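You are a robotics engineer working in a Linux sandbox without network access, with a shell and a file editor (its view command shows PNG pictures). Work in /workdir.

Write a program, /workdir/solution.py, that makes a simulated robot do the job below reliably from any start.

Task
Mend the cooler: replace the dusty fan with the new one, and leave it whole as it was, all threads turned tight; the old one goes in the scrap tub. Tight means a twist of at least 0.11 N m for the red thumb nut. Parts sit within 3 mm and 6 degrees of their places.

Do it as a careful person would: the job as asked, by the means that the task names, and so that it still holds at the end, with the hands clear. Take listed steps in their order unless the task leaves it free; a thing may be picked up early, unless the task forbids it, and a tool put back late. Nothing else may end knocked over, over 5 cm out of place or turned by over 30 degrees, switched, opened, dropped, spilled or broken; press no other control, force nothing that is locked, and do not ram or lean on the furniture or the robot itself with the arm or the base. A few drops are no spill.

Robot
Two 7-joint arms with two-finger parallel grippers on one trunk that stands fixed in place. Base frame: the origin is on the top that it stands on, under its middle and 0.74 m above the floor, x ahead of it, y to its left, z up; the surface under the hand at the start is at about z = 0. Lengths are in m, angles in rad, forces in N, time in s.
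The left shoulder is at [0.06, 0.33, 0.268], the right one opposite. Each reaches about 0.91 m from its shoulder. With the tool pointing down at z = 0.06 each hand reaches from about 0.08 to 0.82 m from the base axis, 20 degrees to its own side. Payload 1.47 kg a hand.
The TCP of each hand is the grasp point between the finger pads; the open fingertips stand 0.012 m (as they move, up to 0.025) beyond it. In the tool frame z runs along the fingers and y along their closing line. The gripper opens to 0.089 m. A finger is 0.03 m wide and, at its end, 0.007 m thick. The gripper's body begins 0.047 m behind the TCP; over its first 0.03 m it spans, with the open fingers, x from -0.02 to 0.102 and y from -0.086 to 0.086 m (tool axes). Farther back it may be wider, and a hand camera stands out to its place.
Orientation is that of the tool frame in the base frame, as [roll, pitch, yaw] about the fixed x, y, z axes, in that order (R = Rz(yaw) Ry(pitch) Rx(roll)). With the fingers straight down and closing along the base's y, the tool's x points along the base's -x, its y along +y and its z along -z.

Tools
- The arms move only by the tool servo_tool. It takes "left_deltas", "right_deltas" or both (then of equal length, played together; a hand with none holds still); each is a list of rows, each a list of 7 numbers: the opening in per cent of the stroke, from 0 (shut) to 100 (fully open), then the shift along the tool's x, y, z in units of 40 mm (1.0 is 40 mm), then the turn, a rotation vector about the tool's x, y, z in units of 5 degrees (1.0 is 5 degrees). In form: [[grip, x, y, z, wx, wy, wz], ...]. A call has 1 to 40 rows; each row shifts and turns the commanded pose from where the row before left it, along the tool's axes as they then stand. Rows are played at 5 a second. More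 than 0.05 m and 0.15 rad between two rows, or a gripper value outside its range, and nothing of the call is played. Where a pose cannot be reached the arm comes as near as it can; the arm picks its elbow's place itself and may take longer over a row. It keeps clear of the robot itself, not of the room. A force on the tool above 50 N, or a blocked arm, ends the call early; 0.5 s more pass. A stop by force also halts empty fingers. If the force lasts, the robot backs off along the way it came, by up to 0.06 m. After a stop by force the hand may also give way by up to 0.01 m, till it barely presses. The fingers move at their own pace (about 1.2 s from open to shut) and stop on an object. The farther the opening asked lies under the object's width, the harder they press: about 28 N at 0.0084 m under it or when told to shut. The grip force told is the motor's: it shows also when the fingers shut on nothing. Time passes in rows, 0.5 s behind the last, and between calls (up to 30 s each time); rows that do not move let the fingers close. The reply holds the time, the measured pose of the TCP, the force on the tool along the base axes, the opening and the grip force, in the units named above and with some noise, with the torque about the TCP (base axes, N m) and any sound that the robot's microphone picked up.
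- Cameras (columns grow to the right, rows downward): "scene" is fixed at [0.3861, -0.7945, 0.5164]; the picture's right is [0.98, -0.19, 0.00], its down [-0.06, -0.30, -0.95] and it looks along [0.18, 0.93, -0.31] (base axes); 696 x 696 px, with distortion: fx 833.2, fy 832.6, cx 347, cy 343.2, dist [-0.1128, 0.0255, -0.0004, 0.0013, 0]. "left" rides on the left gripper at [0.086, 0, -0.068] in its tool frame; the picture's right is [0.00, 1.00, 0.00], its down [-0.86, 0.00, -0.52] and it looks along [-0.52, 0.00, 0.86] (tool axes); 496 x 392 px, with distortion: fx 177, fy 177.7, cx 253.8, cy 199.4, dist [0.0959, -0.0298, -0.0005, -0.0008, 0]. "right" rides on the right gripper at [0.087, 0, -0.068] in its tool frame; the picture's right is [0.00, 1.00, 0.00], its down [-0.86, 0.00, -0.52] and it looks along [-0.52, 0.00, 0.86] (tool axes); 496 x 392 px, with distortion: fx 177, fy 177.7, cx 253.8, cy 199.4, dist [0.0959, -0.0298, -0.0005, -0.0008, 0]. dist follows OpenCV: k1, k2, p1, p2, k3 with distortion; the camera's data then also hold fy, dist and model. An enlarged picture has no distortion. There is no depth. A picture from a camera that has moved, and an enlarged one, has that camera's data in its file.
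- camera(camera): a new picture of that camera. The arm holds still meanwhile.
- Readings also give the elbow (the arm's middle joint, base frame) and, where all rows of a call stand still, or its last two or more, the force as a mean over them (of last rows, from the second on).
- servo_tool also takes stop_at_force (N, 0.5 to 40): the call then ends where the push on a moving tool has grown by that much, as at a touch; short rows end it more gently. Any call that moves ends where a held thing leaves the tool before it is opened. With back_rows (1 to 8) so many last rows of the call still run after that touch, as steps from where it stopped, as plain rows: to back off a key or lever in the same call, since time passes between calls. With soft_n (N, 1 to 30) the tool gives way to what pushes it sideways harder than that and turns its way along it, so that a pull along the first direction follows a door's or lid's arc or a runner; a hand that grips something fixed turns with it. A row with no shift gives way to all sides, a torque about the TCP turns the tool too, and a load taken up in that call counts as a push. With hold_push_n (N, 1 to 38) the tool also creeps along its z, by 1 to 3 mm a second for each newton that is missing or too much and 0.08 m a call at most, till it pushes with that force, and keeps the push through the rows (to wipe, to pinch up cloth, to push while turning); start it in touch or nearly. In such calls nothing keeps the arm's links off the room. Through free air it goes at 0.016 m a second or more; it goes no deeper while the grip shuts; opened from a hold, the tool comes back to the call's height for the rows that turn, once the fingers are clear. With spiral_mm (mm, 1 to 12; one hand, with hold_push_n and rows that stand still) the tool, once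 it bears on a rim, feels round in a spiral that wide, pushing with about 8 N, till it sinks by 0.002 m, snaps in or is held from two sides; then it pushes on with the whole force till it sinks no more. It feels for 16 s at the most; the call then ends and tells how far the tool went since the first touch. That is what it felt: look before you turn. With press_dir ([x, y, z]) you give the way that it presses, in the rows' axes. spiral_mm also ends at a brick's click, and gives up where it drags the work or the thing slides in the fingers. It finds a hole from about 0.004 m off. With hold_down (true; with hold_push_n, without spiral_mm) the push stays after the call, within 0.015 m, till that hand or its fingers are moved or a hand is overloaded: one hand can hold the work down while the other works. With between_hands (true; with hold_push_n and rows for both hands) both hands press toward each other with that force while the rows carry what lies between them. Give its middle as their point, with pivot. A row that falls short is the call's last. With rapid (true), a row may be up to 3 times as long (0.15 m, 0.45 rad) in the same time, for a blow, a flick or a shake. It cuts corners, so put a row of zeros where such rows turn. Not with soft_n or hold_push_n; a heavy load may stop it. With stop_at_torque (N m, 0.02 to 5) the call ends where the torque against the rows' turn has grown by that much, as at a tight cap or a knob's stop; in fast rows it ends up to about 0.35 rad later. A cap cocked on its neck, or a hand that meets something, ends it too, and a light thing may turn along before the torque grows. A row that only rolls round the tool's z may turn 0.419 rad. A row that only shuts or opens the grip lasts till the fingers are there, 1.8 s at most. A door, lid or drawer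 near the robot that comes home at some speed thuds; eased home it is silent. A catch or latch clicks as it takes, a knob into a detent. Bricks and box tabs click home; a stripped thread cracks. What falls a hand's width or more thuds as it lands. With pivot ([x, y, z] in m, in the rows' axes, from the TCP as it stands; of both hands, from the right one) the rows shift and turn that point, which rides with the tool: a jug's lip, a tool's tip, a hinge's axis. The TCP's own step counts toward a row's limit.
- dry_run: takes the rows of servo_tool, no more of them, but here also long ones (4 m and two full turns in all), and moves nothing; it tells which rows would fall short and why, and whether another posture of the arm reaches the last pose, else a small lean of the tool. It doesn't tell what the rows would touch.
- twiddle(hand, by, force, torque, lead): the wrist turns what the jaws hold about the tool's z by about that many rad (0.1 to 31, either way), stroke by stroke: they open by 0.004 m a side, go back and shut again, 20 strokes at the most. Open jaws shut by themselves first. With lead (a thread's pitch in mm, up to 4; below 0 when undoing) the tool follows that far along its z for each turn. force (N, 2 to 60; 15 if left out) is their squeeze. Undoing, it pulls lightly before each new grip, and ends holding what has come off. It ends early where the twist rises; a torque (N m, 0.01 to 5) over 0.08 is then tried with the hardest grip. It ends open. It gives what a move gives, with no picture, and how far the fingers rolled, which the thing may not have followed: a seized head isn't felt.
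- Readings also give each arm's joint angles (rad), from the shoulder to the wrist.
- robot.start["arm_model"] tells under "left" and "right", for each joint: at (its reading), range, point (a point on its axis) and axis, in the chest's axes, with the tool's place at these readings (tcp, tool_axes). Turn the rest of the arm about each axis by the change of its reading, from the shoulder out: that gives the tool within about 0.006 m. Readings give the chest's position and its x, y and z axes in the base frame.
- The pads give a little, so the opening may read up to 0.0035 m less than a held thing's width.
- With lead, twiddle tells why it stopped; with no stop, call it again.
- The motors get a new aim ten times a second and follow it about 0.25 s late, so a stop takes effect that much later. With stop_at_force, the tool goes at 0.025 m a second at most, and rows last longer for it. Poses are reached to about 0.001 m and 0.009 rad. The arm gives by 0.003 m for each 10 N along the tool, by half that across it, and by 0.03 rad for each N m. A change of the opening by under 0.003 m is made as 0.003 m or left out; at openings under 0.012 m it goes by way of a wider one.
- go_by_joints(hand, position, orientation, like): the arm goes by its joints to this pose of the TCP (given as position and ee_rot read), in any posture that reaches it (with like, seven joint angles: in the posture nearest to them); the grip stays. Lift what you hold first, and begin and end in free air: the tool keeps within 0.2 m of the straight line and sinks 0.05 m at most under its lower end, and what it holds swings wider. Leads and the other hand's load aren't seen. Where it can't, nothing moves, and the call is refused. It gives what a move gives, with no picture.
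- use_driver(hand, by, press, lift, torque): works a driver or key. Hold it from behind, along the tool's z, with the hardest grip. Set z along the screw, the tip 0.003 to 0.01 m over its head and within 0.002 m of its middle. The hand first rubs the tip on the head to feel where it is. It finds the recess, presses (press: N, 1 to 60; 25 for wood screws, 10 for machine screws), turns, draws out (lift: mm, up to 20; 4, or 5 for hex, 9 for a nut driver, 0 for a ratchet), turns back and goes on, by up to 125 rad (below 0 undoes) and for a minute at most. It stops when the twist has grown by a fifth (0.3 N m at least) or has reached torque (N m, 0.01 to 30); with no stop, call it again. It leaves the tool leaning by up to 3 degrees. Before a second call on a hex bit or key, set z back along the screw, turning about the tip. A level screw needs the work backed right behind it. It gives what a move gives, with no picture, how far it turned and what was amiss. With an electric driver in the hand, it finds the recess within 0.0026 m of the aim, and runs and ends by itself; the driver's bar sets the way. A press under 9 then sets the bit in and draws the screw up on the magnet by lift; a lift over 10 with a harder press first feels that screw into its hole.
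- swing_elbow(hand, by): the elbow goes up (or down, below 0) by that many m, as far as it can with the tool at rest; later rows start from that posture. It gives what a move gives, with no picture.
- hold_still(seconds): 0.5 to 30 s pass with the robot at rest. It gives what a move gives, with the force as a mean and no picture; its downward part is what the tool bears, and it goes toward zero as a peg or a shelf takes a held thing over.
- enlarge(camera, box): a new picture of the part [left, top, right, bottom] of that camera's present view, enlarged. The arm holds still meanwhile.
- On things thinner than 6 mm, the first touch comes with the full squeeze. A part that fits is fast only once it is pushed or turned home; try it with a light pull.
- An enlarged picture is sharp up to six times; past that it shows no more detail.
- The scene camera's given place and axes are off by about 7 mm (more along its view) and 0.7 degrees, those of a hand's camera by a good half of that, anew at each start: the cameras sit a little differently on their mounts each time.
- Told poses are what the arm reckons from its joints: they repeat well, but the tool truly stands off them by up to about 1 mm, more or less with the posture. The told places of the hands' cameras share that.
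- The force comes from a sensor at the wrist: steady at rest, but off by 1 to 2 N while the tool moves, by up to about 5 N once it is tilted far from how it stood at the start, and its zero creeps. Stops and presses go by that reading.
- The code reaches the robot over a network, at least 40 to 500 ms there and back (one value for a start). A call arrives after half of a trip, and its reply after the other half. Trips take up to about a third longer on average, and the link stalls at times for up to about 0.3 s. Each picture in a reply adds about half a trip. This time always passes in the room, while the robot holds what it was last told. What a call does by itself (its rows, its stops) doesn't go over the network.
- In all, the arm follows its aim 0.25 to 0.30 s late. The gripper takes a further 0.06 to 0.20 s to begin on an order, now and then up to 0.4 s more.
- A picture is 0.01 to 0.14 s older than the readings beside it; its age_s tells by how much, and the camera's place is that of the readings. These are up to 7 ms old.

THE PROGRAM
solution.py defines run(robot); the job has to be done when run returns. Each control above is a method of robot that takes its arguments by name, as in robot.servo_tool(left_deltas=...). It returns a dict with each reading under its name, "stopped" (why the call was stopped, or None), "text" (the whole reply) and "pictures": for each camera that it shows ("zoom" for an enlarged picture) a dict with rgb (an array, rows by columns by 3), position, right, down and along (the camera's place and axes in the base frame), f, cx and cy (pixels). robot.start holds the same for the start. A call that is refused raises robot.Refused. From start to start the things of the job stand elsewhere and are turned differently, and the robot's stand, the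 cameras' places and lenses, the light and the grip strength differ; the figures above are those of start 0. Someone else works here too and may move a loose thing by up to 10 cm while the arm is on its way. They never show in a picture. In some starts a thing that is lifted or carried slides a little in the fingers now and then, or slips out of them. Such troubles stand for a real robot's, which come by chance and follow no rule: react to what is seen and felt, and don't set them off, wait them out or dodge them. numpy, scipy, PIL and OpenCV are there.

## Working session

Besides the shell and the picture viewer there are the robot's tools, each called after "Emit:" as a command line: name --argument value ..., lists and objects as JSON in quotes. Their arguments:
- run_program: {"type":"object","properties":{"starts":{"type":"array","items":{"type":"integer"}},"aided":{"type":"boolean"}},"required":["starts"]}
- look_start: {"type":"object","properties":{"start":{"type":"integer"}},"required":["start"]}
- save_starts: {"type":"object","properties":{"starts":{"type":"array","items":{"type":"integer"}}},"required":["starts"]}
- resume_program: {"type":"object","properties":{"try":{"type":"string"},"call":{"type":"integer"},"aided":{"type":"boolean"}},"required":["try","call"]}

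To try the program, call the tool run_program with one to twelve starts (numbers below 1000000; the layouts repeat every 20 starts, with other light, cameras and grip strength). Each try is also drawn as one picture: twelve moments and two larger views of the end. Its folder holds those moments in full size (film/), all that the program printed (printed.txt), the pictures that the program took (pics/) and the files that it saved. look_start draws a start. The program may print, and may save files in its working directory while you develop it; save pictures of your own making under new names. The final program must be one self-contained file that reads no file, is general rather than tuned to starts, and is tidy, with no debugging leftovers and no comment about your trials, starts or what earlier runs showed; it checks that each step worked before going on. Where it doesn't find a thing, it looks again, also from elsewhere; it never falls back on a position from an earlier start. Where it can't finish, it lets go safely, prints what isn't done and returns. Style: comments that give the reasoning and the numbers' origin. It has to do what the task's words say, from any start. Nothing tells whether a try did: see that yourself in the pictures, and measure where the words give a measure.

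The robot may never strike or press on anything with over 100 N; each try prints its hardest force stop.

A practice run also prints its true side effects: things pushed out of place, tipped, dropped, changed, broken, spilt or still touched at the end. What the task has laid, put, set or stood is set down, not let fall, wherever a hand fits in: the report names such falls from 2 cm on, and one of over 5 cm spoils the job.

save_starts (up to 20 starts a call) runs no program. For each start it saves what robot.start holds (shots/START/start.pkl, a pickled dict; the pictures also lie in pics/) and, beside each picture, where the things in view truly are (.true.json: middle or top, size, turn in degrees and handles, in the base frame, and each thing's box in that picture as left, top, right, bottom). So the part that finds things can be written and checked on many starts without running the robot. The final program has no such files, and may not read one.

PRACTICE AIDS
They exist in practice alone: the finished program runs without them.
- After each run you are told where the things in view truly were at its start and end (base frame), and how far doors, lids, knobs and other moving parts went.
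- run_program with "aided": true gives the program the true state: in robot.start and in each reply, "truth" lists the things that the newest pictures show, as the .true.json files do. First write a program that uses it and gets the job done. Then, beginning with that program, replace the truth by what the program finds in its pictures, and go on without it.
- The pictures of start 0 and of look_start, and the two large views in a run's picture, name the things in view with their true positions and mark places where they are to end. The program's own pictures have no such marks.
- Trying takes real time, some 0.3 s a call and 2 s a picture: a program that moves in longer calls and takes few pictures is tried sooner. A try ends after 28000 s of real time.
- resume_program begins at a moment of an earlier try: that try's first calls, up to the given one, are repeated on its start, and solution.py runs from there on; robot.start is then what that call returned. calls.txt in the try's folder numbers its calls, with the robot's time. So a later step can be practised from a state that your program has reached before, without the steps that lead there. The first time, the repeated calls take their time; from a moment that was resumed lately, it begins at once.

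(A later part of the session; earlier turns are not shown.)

```bash
cd /workdir && ls && wc -l src/*.py && cat build.sh && cat src/a_geometry.py src/b_shapes.py
```

```text
build.sh
dev
lastrun.sh
mont.py
pics
runs
shots
solution.py
src
start0
view
  116 src/a_geometry.py
  121 src/b_shapes.py
  212 src/c_vision.py
  127 src/d_hand.py
  617 src/e_job.py
 1193 total
#!/bin/bash
cd /workdir; cat src/[a-z]_*.py > solution.py; [ "$1" = dev ] && cat dev/hook.py $2 >> solution.py; python3 -c "import ast;ast.parse(open('solution.py').read())"; wc -l solution.py
"""Mend the cooler: swap its dusty fan for the new one and screw it together again.

The cooler is a stack on two studs: fan, blue dust filter, white finger guard and two red
thumb nuts. The left hand does all the work and finds each part with its own camera, by
fitting the part's edges to an enlarged picture. It looks again right before every grasp
and every fitting, and checks each step by sight, by the jaws' opening or by force.

Poses are 4 x 4 matrices in the base frame. A part's pose is that of the middle of its top
face. Sizes of things were measured in the hand camera's pictures.
"""
from dataclasses import dataclass
from typing import Callable

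import cv2
import numpy as np
from scipy.spatial.transform import Rotation

MM = 0.001
DEG = np.pi / 180
QUARTER = np.pi / 2

BOARD_Z = 0.008                 # top of the project board; the table is at 0
BOARD_HALF = (0.33, 0.165)
PLATE_Z = 0.053                 # the cooler's plate, on which the fan sits
STUD_Z = 0.098                  # tips of the studs
STUD_OFFSET = 0.025             # the studs stand on one diagonal of a 50 mm square
TUB_FLOOR_Z = 0.012
PITCH_MM = 0.7                  # the studs are M4


class Mishap(Exception):
    """A step did not work, but may be tried again."""


class GiveUp(Exception):
    """The job cannot be carried on."""


# ---------------------------------------------------------------------------- poses

def flat(x=0.0, y=0.0, z=0.0, yaw=0.0):
    """A level pose."""
    return nudge([x, y, z, 0, 0, yaw])


def nudge(step):
    """The pose given by a shift and a rotation vector."""
    pose = np.eye(4)
    pose[:3, :3] = Rotation.from_rotvec(step[3:]).as_matrix()
    pose[:3, 3] = step[:3]
    return pose


def step_between(a, b):
    """Shift and rotation vector that lead from pose a to pose b, in a's axes."""
    relative = np.linalg.inv(a) @ b
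    return np.r_[relative[:3, 3], Rotation.from_matrix(relative[:3, :3]).as_rotvec()]


def carry(pose, points):
    return points @ pose[:3, :3].T + pose[:3, 3]


def raised(pose, dz):
    return flat(z=dz) @ pose


def at_height(pose, z):
    return raised(pose, z - pose[2, 3])


def yaw_of(pose):
    return np.arctan2(pose[1, 0], pose[0, 0])


def levelled(pose, z):
    return flat(pose[0, 3], pose[1, 3], z, yaw_of(pose))


def tilt_of(pose):
    """How far a pose's z axis leans from the vertical, be it up or down."""
    return np.arccos(min(1.0, abs(pose[2, 2])))


def pitch(angle):
    return nudge([0, 0, 0, 0, angle, 0])


def apart(a, b):
    """Distance between two poses, seen from above."""
    return np.linalg.norm(a[:2, 3] - b[:2, 3])


def wrap(angle, period=2 * np.pi):
    return (angle + period / 2) % period - period / 2


FINGERS_DOWN = nudge([0, 0, 0, np.pi, 0, 0])


def upright(tool):
    """A tool's pose with the fingers turned straight down."""
    return levelled(tool, tool[2, 3]) @ FINGERS_DOWN


def gap_to(points, blocks):
    """Least distance from points to blocks, below zero inside one. A block stands on the
    table; it is given by the pose of its top and half its length and width."""
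    gaps = []
    for top, half in blocks:
        local = carry(np.linalg.inv(top), points)
        beyond = np.c_[np.abs(local[:, :2]) - half, local[:, 2]]
        gaps.append(np.min(np.linalg.norm(np.maximum(beyond, 0), axis=1)
                           + np.minimum(beyond.max(1), 0)))
    return min(gaps)


# ---------------------------------------------------------------------------- shapes
# A shape is a list of points on edges. Each row holds x, y, z, the level direction that
# points away from the face, the depth of the wall under the edge (below zero for an edge at
# the foot of a wall), and 1 if the face is sure to be brighter than what lies beyond it.
# Arguments are in mm.

def ring(radius, z=0, wall=0, at=(0, 0), hole=False, bright=False):
    count = 4 * int(np.clip(radius, 4, 20))
    angle = (np.arange(count) + 0.5) * 2 * np.pi / count
    out = np.c_[np.cos(angle), np.sin(angle)]
    return np.c_[(at + radius * out) * MM, np.full(count, z * MM),
                 -out if hole else out, np.tile([wall * MM, bright], (count, 1))]


def line(start, end, z=0, wall=0, gap=2.0, bright=False):
    """A straight edge with the face on its left."""
    along = np.subtract(end, start)
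    length = np.linalg.norm(along)
    count = max(1, round(length / gap))
    share = (np.arange(count)[:, None] + 0.5) / count
    rest = [z * MM, along[1] / length, -along[0] / length, wall * MM, bright]
    return np.c_[(start + share * along) * MM, np.tile(rest, (count, 1))]


def rectangle(hx, hy, z=0, wall=0, corner=0, gap=2.0, hole=False):
    sides = [((-hx + corner, -hy), (hx - corner, -hy)), ((hx, -hy + corner), (hx, hy - corner)),
             ((hx - corner, hy), (-hx + corner, hy)), ((-hx, hy - corner), (-hx, -hy + corner))]
    return np.vstack([line(*(side[::-1] if hole else side), z, wall, gap) for side in sides])


def frame(thickness):
    """What fan, filter and guard share: a 60 mm square with an opening and four holes."""
    holes = [ring(2.35, 0, thickness, (x, y), hole=True) for x in (-25, 25) for y in (-25, 25)]
    return np.vstack([rectangle(30, 30, 0, thickness, corner=3.5),
                      ring(28, 0, thickness, hole=True), *holes])


def grille():
    """The guard's hub and its three rings, 1.8 mm wide and 2 mm under the top face."""
    rings = [ring(radius + side * 0.9, -2, 1.5, hole=side < 0, bright=True)
             for radius in (11.25, 17.25, 23.2) for side in (1, -1)]
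    return np.vstack([ring(5.8, -2, 1.5, bright=True), *rings])


def fins(inner, outer, rows=range(-5, 6)):
    """Stretches of the 11 bright fin tops, 2.8 mm wide, 6.69 mm apart, 3 mm under the plate."""
    return np.vstack([line((a * side, row * 6.69 - 1.4 * side), (b * side, row * 6.69 - 1.4 * side),
                           -3, 30, gap=3.5, bright=True)
                      for row in rows for a, b in ((inner, outer), (-outer, -inner))
                      for side in (1, -1)])


FIN_ENDS = np.vstack([line((61.85 * side, row * 6.69 - 0.6 * side),
                           (61.85 * side, row * 6.69 + 0.6 * side), -3, 30, gap=0.4, bright=True)
                      for row in range(-5, 6) for side in (1, -1)])
HEAT_SINK = np.vstack([fins(46, 60), FIN_ENDS])
PLATE = np.vstack([HEAT_SINK, fins(0, 14, range(-3, 4)), ring(28, 0, 3, hole=True),
                   rectangle(36, 36, 0, 3, corner=4)])
FAN = np.vstack([frame(25), ring(10, -0.8, bright=True), ring(12, -0.8, 10)])
FILTER = frame(9)
GUARD = np.vstack([frame(7), grille()])
NUT = np.vstack([ring(9.55, -0.7, 1), ring(9.55, -7.7, -7), *[ring(2.35, hole=True)] * 2])
TUB = np.vstack([rectangle(58, 52, 0, 28, 2, gap=4), rectangle(55, 49, 0, 24, 2, gap=4, hole=True)])

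FRAME_FACE = np.array([[x * a, y * b, 0] for x in (-1, 1) for y in (-1, 1)
                       for a, b in ((19, 27), (27, 19), (21.6, 21.6))]) * MM


# Colours are told apart by ratios, which outlast changes of light and exposure. Each limit
# lies about halfway between the thing's own ratio and that of the brown board (red / green
# 1.3, green / blue 1.6) or, for blue, of the table (blue / red 1.4).

def is_red(face, middle):
    """Glare can bleach a nut's top, but not its bore."""
    return face[0] > 1.9 * face[1] or middle[0] > 2.5 * middle[1]


def is_blue(face, middle):
    return face[2] > 1.9 * face[0]


def is_yellow(face, middle):
    return face[1] > 2.1 * face[2]


def is_white(face, middle):
    return middle.max() < 1.5 * middle.min() and middle.sum() < 1.9 * face.sum()


def has_white_label(face, middle):
    """The new fan's label is over three times as bright as its frame, the dusty one's hardly."""
    return middle.sum() > 1.9 * face.sum()


def is_dusty(face, middle):
    return not has_white_label(face, middle) and not is_blue(face, middle)


@dataclass(eq=False)
class Part:
    name: str
    edges: np.ndarray
    half: tuple                 # half its length and width
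    height: float
    period: float               # turn after which it looks the same; 0 for a round thing
    face: np.ndarray            # points at which its colour is read
    has_colour: Callable
    seat_z: float = 0.0         # height of its underside when it sits on the cooler
    bite: float = 0.0           # how far the fingertips reach down its sides
    pose: np.ndarray = None     # where it was last seen or left


def square_part(name, edges, height, has_colour, seat_z, bite):
    return Part(name, edges, (0.03, 0.03), height, QUARTER, FRAME_FACE, has_colour, seat_z, bite)


def thumb_nut(name):
    """The fingertips take the 8 mm of knurled head and stay clear of the guard."""
    return Part(name, NUT, (0.0094, 0.0094), 0.012, 0, ring(6)[:, :3], is_red, 0.094, 0.0078)
```

```bash
cd /workdir && cat src/c_vision.py
```

```text
# ---------------------------------------------------------------------------- vision

class View:
    """A picture and its camera. mount corrects the told camera pose, in the camera's axes."""

    def __init__(self, picture, mount=np.eye(4)):
        self.rgb = picture["rgb"].astype(np.float32)
        self.smooth = cv2.GaussianBlur(self.rgb, (0, 0), 0.7)
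        axes = np.array([picture[key] for key in ("right", "down", "along")]).T
        self.told = nudge([*picture["position"], *Rotation.from_matrix(axes).as_rotvec()])
        self.pose = self.told @ mount
        self.focal = np.array([picture["f"], picture.get("fy", picture["f"])])
        self.centre = np.array([picture["cx"], picture["cy"]])
        self.dist = picture.get("dist")

    def pixels(self, points, camera=None):
        camera = self.pose if camera is None else camera
        local = (points - camera[:3, 3]) @ camera[:3, :3]
        xy = local[..., :2] / np.maximum(local[..., 2:], 1e-3)
        if self.dist is not None:
            # The tangential terms stay under a pixel. The radial ones are held beyond the
            # picture's corners, where they would fold back.
            r2 = np.minimum((xy ** 2).sum(-1, keepdims=True), 3.0)
            xy = xy * (1 + self.dist[0] * r2 + self.dist[1] * r2 ** 2)
        return xy * self.focal + self.centre

    def sample(self, pixels, image=None):
        """Colours at these pixels; NaN outside the picture."""
        table = np.clip(pixels, -9, 9999).astype(np.float32).reshape(len(pixels), -1, 2)
        colours = cv2.remap(self.smooth if image is None else image, table, None,
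                            cv2.INTER_LINEAR, borderValue=(np.nan,) * 3)
        return colours.reshape(*pixels.shape[:-1], 3)

    def colour(self, points):
        colours = self.sample(self.pixels(points))
        colours = colours[np.isfinite(colours).all(1)]
        return np.median(colours, axis=0) + 2 if len(colours) else np.full(3, np.nan)

    def plan(self, plane, half, cell):
        """The picture redrawn as a map of a plane, and the point under each of its cells."""
        nx, ny = np.round(np.broadcast_to(half, 2) / cell).astype(int)
        x, y = np.meshgrid(np.arange(-nx, nx + 1) * cell, np.arange(-ny, ny + 1) * cell)
        points = carry(plane, np.stack([x, y, 0 * x], -1))
        pixel = np.linalg.norm(plane[:3, 3] - self.pose[:3, 3]) / self.focal[0]
        image = cv2.GaussianBlur(self.rgb, (0, 0), max(0.3, 0.4 * cell / pixel))
        return self.sample(self.pixels(points), image), points


def edge_directions(image):
    """Each cell's edge direction in four numbers: cosine and sine of twice its angle, for which
    it does not matter which side is the brighter, and the direction toward the darker side.
    Steps of 4 % a cell count half, stronger ones all alike."""
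    known = cv2.erode(np.isfinite(image).all(-1).astype(np.float32), np.ones((3, 3)))
    image = np.log(np.nan_to_num(image) + 12)
    gx, gy = (cv2.Sobel(image, cv2.CV_32F, *order) / 8 for order in ((1, 0), (0, 1)))
    weight = known / ((gx * gx + gy * gy).sum(-1) + 0.04 ** 2)
    field = np.dstack([(gx * gx - gy * gy).sum(-1) * weight, (2 * gx * gy).sum(-1) * weight,
                       -gx.sum(-1) * np.sqrt(weight / 3), -gy.sum(-1) * np.sqrt(weight / 3)])
    return cv2.GaussianBlur(field.astype(np.float32), (0, 0), 0.7)


def shown(shape, eye):
    """Which of a shape's points show as a clean edge from eye, given in the shape's frame."""
    sight = eye - shape[:, :3]
    strip = np.abs(shape[:, 5]) * (sight[:, :2] * shape[:, 3:5]).sum(1) / np.abs(sight[:, 2])
    # A wall that shows as a thin strip blurs its upper edge with its lower one.
    return np.where(shape[:, 5] < 0, strip > 0.15 * MM, (strip < 0.15 * MM) | (strip > 1.2 * MM))


def candidates(view, shape, plane, half, cell, turns, count):
    """The poses in a window of a plane at which a shape matches best, best first."""
    margin = int(np.linalg.norm(shape[:, :2], axis=1).max() / cell) + 2
    image, points = view.plan(plane, np.add(half, margin * cell), cell)
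    field = edge_directions(image)
    eye = carry(np.linalg.inv(plane), view.pose[:3, 3])
    scores = []
    for turn in turns:
        spin = flat(yaw=turn)[:2, :2]
        # Edges under the top face show shifted toward the camera.
        xy = eye[:2] + (shape[:, :2] @ spin.T - eye[:2]) * eye[2] / (eye[2] - shape[:, 2:3])
        i, j = np.clip(np.round(xy / cell).astype(int) + margin, 0, 2 * margin).T
        nx, ny = (shape[:, 3:5] @ spin.T).T
        expected = np.c_[nx * nx - ny * ny, 2 * nx * ny, nx, ny]
        expected *= np.where(shape[:, 6:], [0, 0, 1, 1], [1, 1, 0, 0])
        expected[(shape[:, 5] < 0) & ~shown(shape, carry(flat(yaw=-turn), eye))] = 0
        template = np.zeros((2 * margin + 1, 2 * margin + 1, 4), np.float32)
        np.add.at(template, (j, i), expected / len(shape))
        scores.append(cv2.matchTemplate(field, template, cv2.TM_CCORR))
    best, which = np.max(scores, axis=0), np.argmax(scores, axis=0)
    peaks = np.argwhere((best == cv2.dilate(best, np.ones((9, 9)))) & (best > 0.12))
    for j, i in sorted(peaks, key=lambda peak: -best[tuple(peak)])[:count]:
        pose = plane @ flat(yaw=turns[which[j, i]])
        pose[:3, 3] = points[j + margin, i + margin]
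        yield pose


def find_edges(view, shape, pose, reach, camera=None):
    """Searches the picture across each of the shape's edges, up to reach from it.

    Gives the pixels found, the normals there (in m a pixel), weights, and which points count.
    """
    camera = view.pose if camera is None else camera
    points = carry(pose, shape[:, :3])
    pixels = view.pixels(points, camera)
    ahead = np.c_[-shape[:, 4], shape[:, 3], np.zeros(len(shape))] @ pose[:3, :3].T
    tangent = view.pixels(points + 1e-4 * ahead, camera) - pixels
    tangent /= np.linalg.norm(tangent, axis=1, keepdims=True) + 1e-12
    normal = tangent[:, ::-1] * [-1, 1]     # outward, as a face is seen from above
    scale = view.focal[0] / np.median((points - camera[:3, 3]) @ camera[:3, 2])

    span = max(reach * scale, 1.5)
    across = np.arange(-np.ceil(span) - 1, np.ceil(span) + 1.1, 0.5)
    along = np.array([-1, 0, 1]) * max(0.4 * MM * scale, 0.7)
    profile = view.sample(pixels[:, None, None] + across[:, None, None] * normal[:, None, None]
                          + along[:, None] * tangent[:, None, None]).mean(2)
    counts = np.isfinite(profile).all((1, 2)) & shown(shape, carry(np.linalg.inv(pose), camera[:3, 3]))

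    profile = np.nan_to_num(profile)
    change = profile[:, 2:] - profile[:, :-2]
    slope = np.linalg.norm(change, axis=-1) * ((shape[:, 6:] == 0) | (change.sum(-1) < 0))
    before, peak, after, across = slope[:, :-2], slope[:, 1:-1], slope[:, 2:], across[2:-2]
    merit = ((peak >= before) & (peak > after)) * np.sqrt(peak) * np.exp(-(across / span) ** 2)
    pick = np.arange(len(shape)), merit.argmax(1)
    before, peak, after = before[pick], peak[pick], after[pick]
    # The picture's grain makes slopes of 2 or 3 grey levels; one of 5 counts half.
    weight = counts * (merit[pick] > 0) * peak ** 2 / (peak ** 2 + 5.0 ** 2)
    offset = across[pick[1]] + 0.25 * (before - after) / np.minimum(before - 2 * peak + after, -1e-6)
    offset = np.where(weight > 0, offset, 0)
    return pixels + offset[:, None] * normal, normal / scale, weight, counts


def adjust(residuals, weight, start, spread, outlier):
    """Robust least squares. spread says how far each unknown is expected to lie from zero."""
    unknowns, prior = start, 1 / np.square(spread)
    for _ in range(4):
        error = residuals(unknowns)
        slopes = np.array([(residuals(unknowns + step) - error) / 1e-6
                           for step in np.eye(len(start)) * 1e-6]).T
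        trust = weight / (1 + (error / outlier) ** 2) ** 2 / (0.5 * MM) ** 2
        unknowns = unknowns - np.linalg.solve(slopes.T @ (slopes * trust[:, None]) + np.diag(prior),
                                              slopes.T @ (trust * error) + prior * unknowns)
    return unknowns


def misses(view, shape, pose, found, camera=None):
    """How far, in m, each of the shape's points lies from the edge found for it."""
    return ((view.pixels(carry(pose, shape[:, :3]), camera) - found[0]) * found[1]).sum(1)


# How far a fit may move a pose: along x, y and z, then about them.
LYING = np.array([10 * MM, 10 * MM, 0.2 * MM, 0.05 * DEG, 0.05 * DEG, 5 * DEG])
ANYHOW = np.array([10 * MM, 10 * MM, 5 * MM, 10 * DEG, 10 * DEG, 5 * DEG])
GOOD_FIT = 0.55     # a true match has 0.7 to 0.9 of its edges in place, a chance one 0.4


def refine(view, shape, pose, spread):
    """Fits a shape to the picture. Gives its pose and the share of its edges found in place."""
    step = np.zeros(6)
    pixel = np.linalg.norm(pose[:3, 3] - view.pose[:3, 3]) / view.focal[0]
    for reach in (1.5 * MM, 1.0 * MM, 0.8 * MM, 0.6 * MM):
        reach = max(reach, 1.5 * pixel)
        found = find_edges(view, shape, pose @ nudge(step), reach)
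        step = adjust(lambda s: misses(view, shape, pose @ nudge(s), found), found[2], step,
                      spread, 0.4 * reach)
    pose = pose @ nudge(step)
    found = find_edges(view, shape, pose, max(0.8 * MM, 2 * pixel))
    in_place = np.abs(misses(view, shape, pose, found)) < max(0.3 * MM, 0.6 * pixel)
    return pose, (found[2] * in_place).sum() / max(found[3].sum(), len(shape) / 2)


def sightings(view, part, plane, half, cell=0.5 * MM, spread=LYING, turns=None):
    """Where a part shows within a window of a plane: (share of edges, pose), best first."""
    if turns is None:
        step = 1.5 * cell / max(part.half)
        turns = np.arange(-part.period / 2, part.period / 2, step) if part.period else [0.0]
    seen = []
    for pose in candidates(view, part.edges, plane, half, cell, turns, count=12):
        middle = view.colour(carry(pose, ring(1.5)[:, :3]))
        if len(seen) < 3 and part.has_colour(view.colour(carry(pose, part.face)), middle):
            seen.append(refine(view, part.edges, pose, spread)[::-1])
    return sorted((s for s in seen if s[0] > GOOD_FIT), key=lambda s: -s[0])


def find_board(views, around, half):
    """The board's pose: the rectangle of its size with most brown inside and least around it."""
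    cell, margin = 0.004, 100
    votes = []
    for view in views:
        image, points = view.plan(flat(*around, BOARD_Z), half + margin * cell, cell)
        red, green, blue = np.moveaxis(np.log(image + 4), -1, 0)
        brown = (red - blue > 0.35) & (red - green < 0.55) & (green - blue > 0.15)
        votes.append(np.where(np.isfinite(red), np.where(brown, 1.0, -1.0), 0.0))
    votes = np.sign(np.sum(votes, axis=0) + 0.5 * np.max(votes, axis=0)).astype(np.float32)
    x, y = np.meshgrid(*[np.arange(-margin, margin + 1) * cell] * 2)
    best = (-np.inf, None)
    for yaw in np.arange(-45, 135, 1.5) * DEG:
        beyond = np.maximum(np.abs(x * np.cos(yaw) + y * np.sin(yaw)) - BOARD_HALF[0],
                            np.abs(y * np.cos(yaw) - x * np.sin(yaw)) - BOARD_HALF[1])
        template = np.select([beyond < 0, beyond < 0.03], [1.0, -1.0]).astype(np.float32)
        scores = cv2.matchTemplate(votes, template / np.abs(template).sum(), cv2.TM_CCORR)
        _, score, _, (i, j) = cv2.minMaxLoc(scores)
        if score > best[0]:
            best = (score, flat(*points[j + margin, i + margin], yaw))
    return best[1] if best[0] > 0.35 else None


def tint(image):
    """Colour without its brightness."""
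    light = np.log(image + 4)
    return light - light.mean(-1, keepdims=True)
```

```bash
cd /workdir && cat src/d_hand.py
```

```text
# ---------------------------------------------------------------------------- the hand

FULL_OPENING = 0.0887
GIVE = 0.3 * MM     # how far the arm gives along the tool for each newton


def finger_reach(opening):
    """How far the fingertips stand beyond the TCP; felt out on the board."""
    return np.interp(opening, [0, 0.019, 0.027, 0.04, 0.06, 0.075, FULL_OPENING],
                     [0.0245, 0.0253, 0.0253, 0.0243, 0.0212, 0.0174, 0.0123])


def finger_outline(opening):
    """Points on the fingers and their knuckles, in the tool frame."""
    tip = finger_reach(opening)
    profile = [(0, tip), (0.007, tip), (0.011, tip - 0.018), (0.024, -0.012), (0.03, -0.03)]
    return np.array([(x, side * (opening / 2 + out), z) for out, z in profile
                     for x in np.linspace(-0.015, 0.015, 5) for side in (-1, 1)])


BODY_OUTLINE = np.array(
    [(x, y, -0.047) for x in (-0.02, 0.02) for y in np.linspace(-0.086, 0.086, 9)]      # palm
    + [(x, y, -0.047) for x in (0.05, 0.08, 0.105) for y in (-0.03, 0, 0.03)]           # camera
    + [(radius * np.cos(angle), radius * np.sin(angle), z)                              # wrist
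       for z, radius in ((-0.09, 0.06), (-0.14, 0.06), (-0.2, 0.05), (-0.28, 0.09))
       for angle in np.arange(12) * 30 * DEG])


class Hand:
    """One arm. Rows count from the pose last commanded, so that is kept here as aim.

    The arm lands within about 0.3 mm of its aim, anew with each move, so nothing is gained by
    correcting small misses from the readings.
    """

    def __init__(self, robot, side):
        self.robot, self.side = robot, side
        self.read(robot.start)
        self.aim, self.opening = self.pose, self.width

    def read(self, reply):
        turn = Rotation.from_euler("xyz", reply[self.side + "_ee_rot"]).as_rotvec()
        self.pose = nudge([*reply[self.side + "_position"], *turn])
        self.width = reply[self.side + "_gripper_width"]
        self.squeeze = reply[self.side + "_gripper_force"]
        self.lift = reply[self.side + "_contact_force"][2]
        self.twist = reply[self.side + "_moment"][2]
        self.wrist = reply[self.side + "_joint angles"][6]

    def path(self, start, goal, step=0.03):
        """Poses on the straight way to goal, turning the way that the wrist's range allows."""
        yaw = self.wrist + wrap(yaw_of(start) - self.wrist)
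        turn = wrap(yaw_of(goal) - yaw)
        if abs(yaw + turn) > 185 * DEG and abs(turn) > 10 * DEG:
            turn -= np.sign(turn) * 2 * np.pi
        lean = step_between(start, flat(yaw=-turn) @ goal)[3:]
        shift = goal[:3, 3] - start[:3, 3]
        # A row may turn 0.15 rad at most.
        count = int(max(np.linalg.norm(shift) / step, (abs(turn) + np.linalg.norm(lean)) / 0.13)) + 1
        poses = []
        for share in np.arange(1, count + 1) / count:
            poses.append(flat(yaw=share * turn) @ start @ nudge([0, 0, 0, *(share * lean)]))
            poses[-1][:3, 3] = start[:3, 3] + share * shift
        return poses

    def play(self, poses, **options):
        """Goes through these poses. Gives the reason if it was stopped on the way."""
        percent = float(np.clip(100 * self.opening / FULL_OPENING, 0, 100))
        for first in range(0, len(poses), 40):
            way = [self.aim, *poses[first:first + 40]]
            steps = [step_between(a, b) / ([0.04] * 3 + [5 * DEG] * 3) for a, b in zip(way, way[1:])]
            reply = self.robot.servo_tool(
                **{self.side + "_deltas": [[percent, *step.tolist()] for step in steps]}, **options)
            self.read(reply)
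            self.aim = way[-1]
            stopped = reply["stopped"]
            if stopped and "row's line" in stopped:
                way = [pose for a, b in zip(way, way[1:]) for pose in self.path(a, b, 0.2 * MM)]
                self.aim = min(way, key=lambda pose: np.linalg.norm(pose[:3, 3] - self.pose[:3, 3]))
            elif stopped:
                self.aim = self.pose
            elif "hold_push_n" in options:
                self.aim = at_height(self.aim, self.pose[2, 3] - GIVE * options["hold_push_n"])
            if stopped:
                return stopped
        return None

    def arrive(self, goal):
        """A move through free air that ends at rest. A miss of over 1.5 mm is not scatter: the
        aim kept here has then drifted from the robot's, as it can in contact."""
        for _ in range(2):
            stopped = self.play(self.path(self.aim, goal) + [goal])
            if stopped or np.abs(self.pose[:3, 3] - goal[:3, 3]).max() < 1.5 * MM:
                return stopped
            self.aim = self.pose
        return None

    def move(self, goal, step=0.03, **options):
        return self.play(self.path(self.aim, goal, step), **options)

    def go_elbow_up(self, goal):
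        """Goes to a pose with the whole arm in one upright plane. It stays near that posture
        from then on; from others, shoulder and elbow can swing out into the leaflet."""
        shoulder = self.robot.start["arm_model"][self.side]["point"][0]
        bearing = np.arctan2(goal[1, 3] - shoulder[1], goal[0, 3] - shoulder[0])
        self.read(self.robot.go_by_joints(
            hand=self.side, position=goal[:3, 3].tolist(), orientation=[np.pi, 0.0, yaw_of(goal)],
            like=[-bearing, 0.2, 0.0, 1.9, 0.0, 1.1, yaw_of(goal) - bearing]))
        self.aim = goal

    def jaws(self, opening):
        self.opening = opening
        self.play([self.aim])

    def roll(self, angle, step, axis=np.eye(4), **options):
        """Turns about an axis that rides with the tool; above zero is clockwise seen from above."""
        count = int(np.ceil(abs(angle) / step))
        turns = [flat(yaw=angle * k / count) for k in range(1, count + 1)]
        return self.play([self.aim @ axis @ turn @ np.linalg.inv(axis) for turn in turns], **options)

    def twiddle(self, **options):
        reply = self.robot.twiddle(hand=self.side, **options)
        self.read(reply)
        self.aim, self.opening = self.pose, self.width
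        return reply["stopped"]
```

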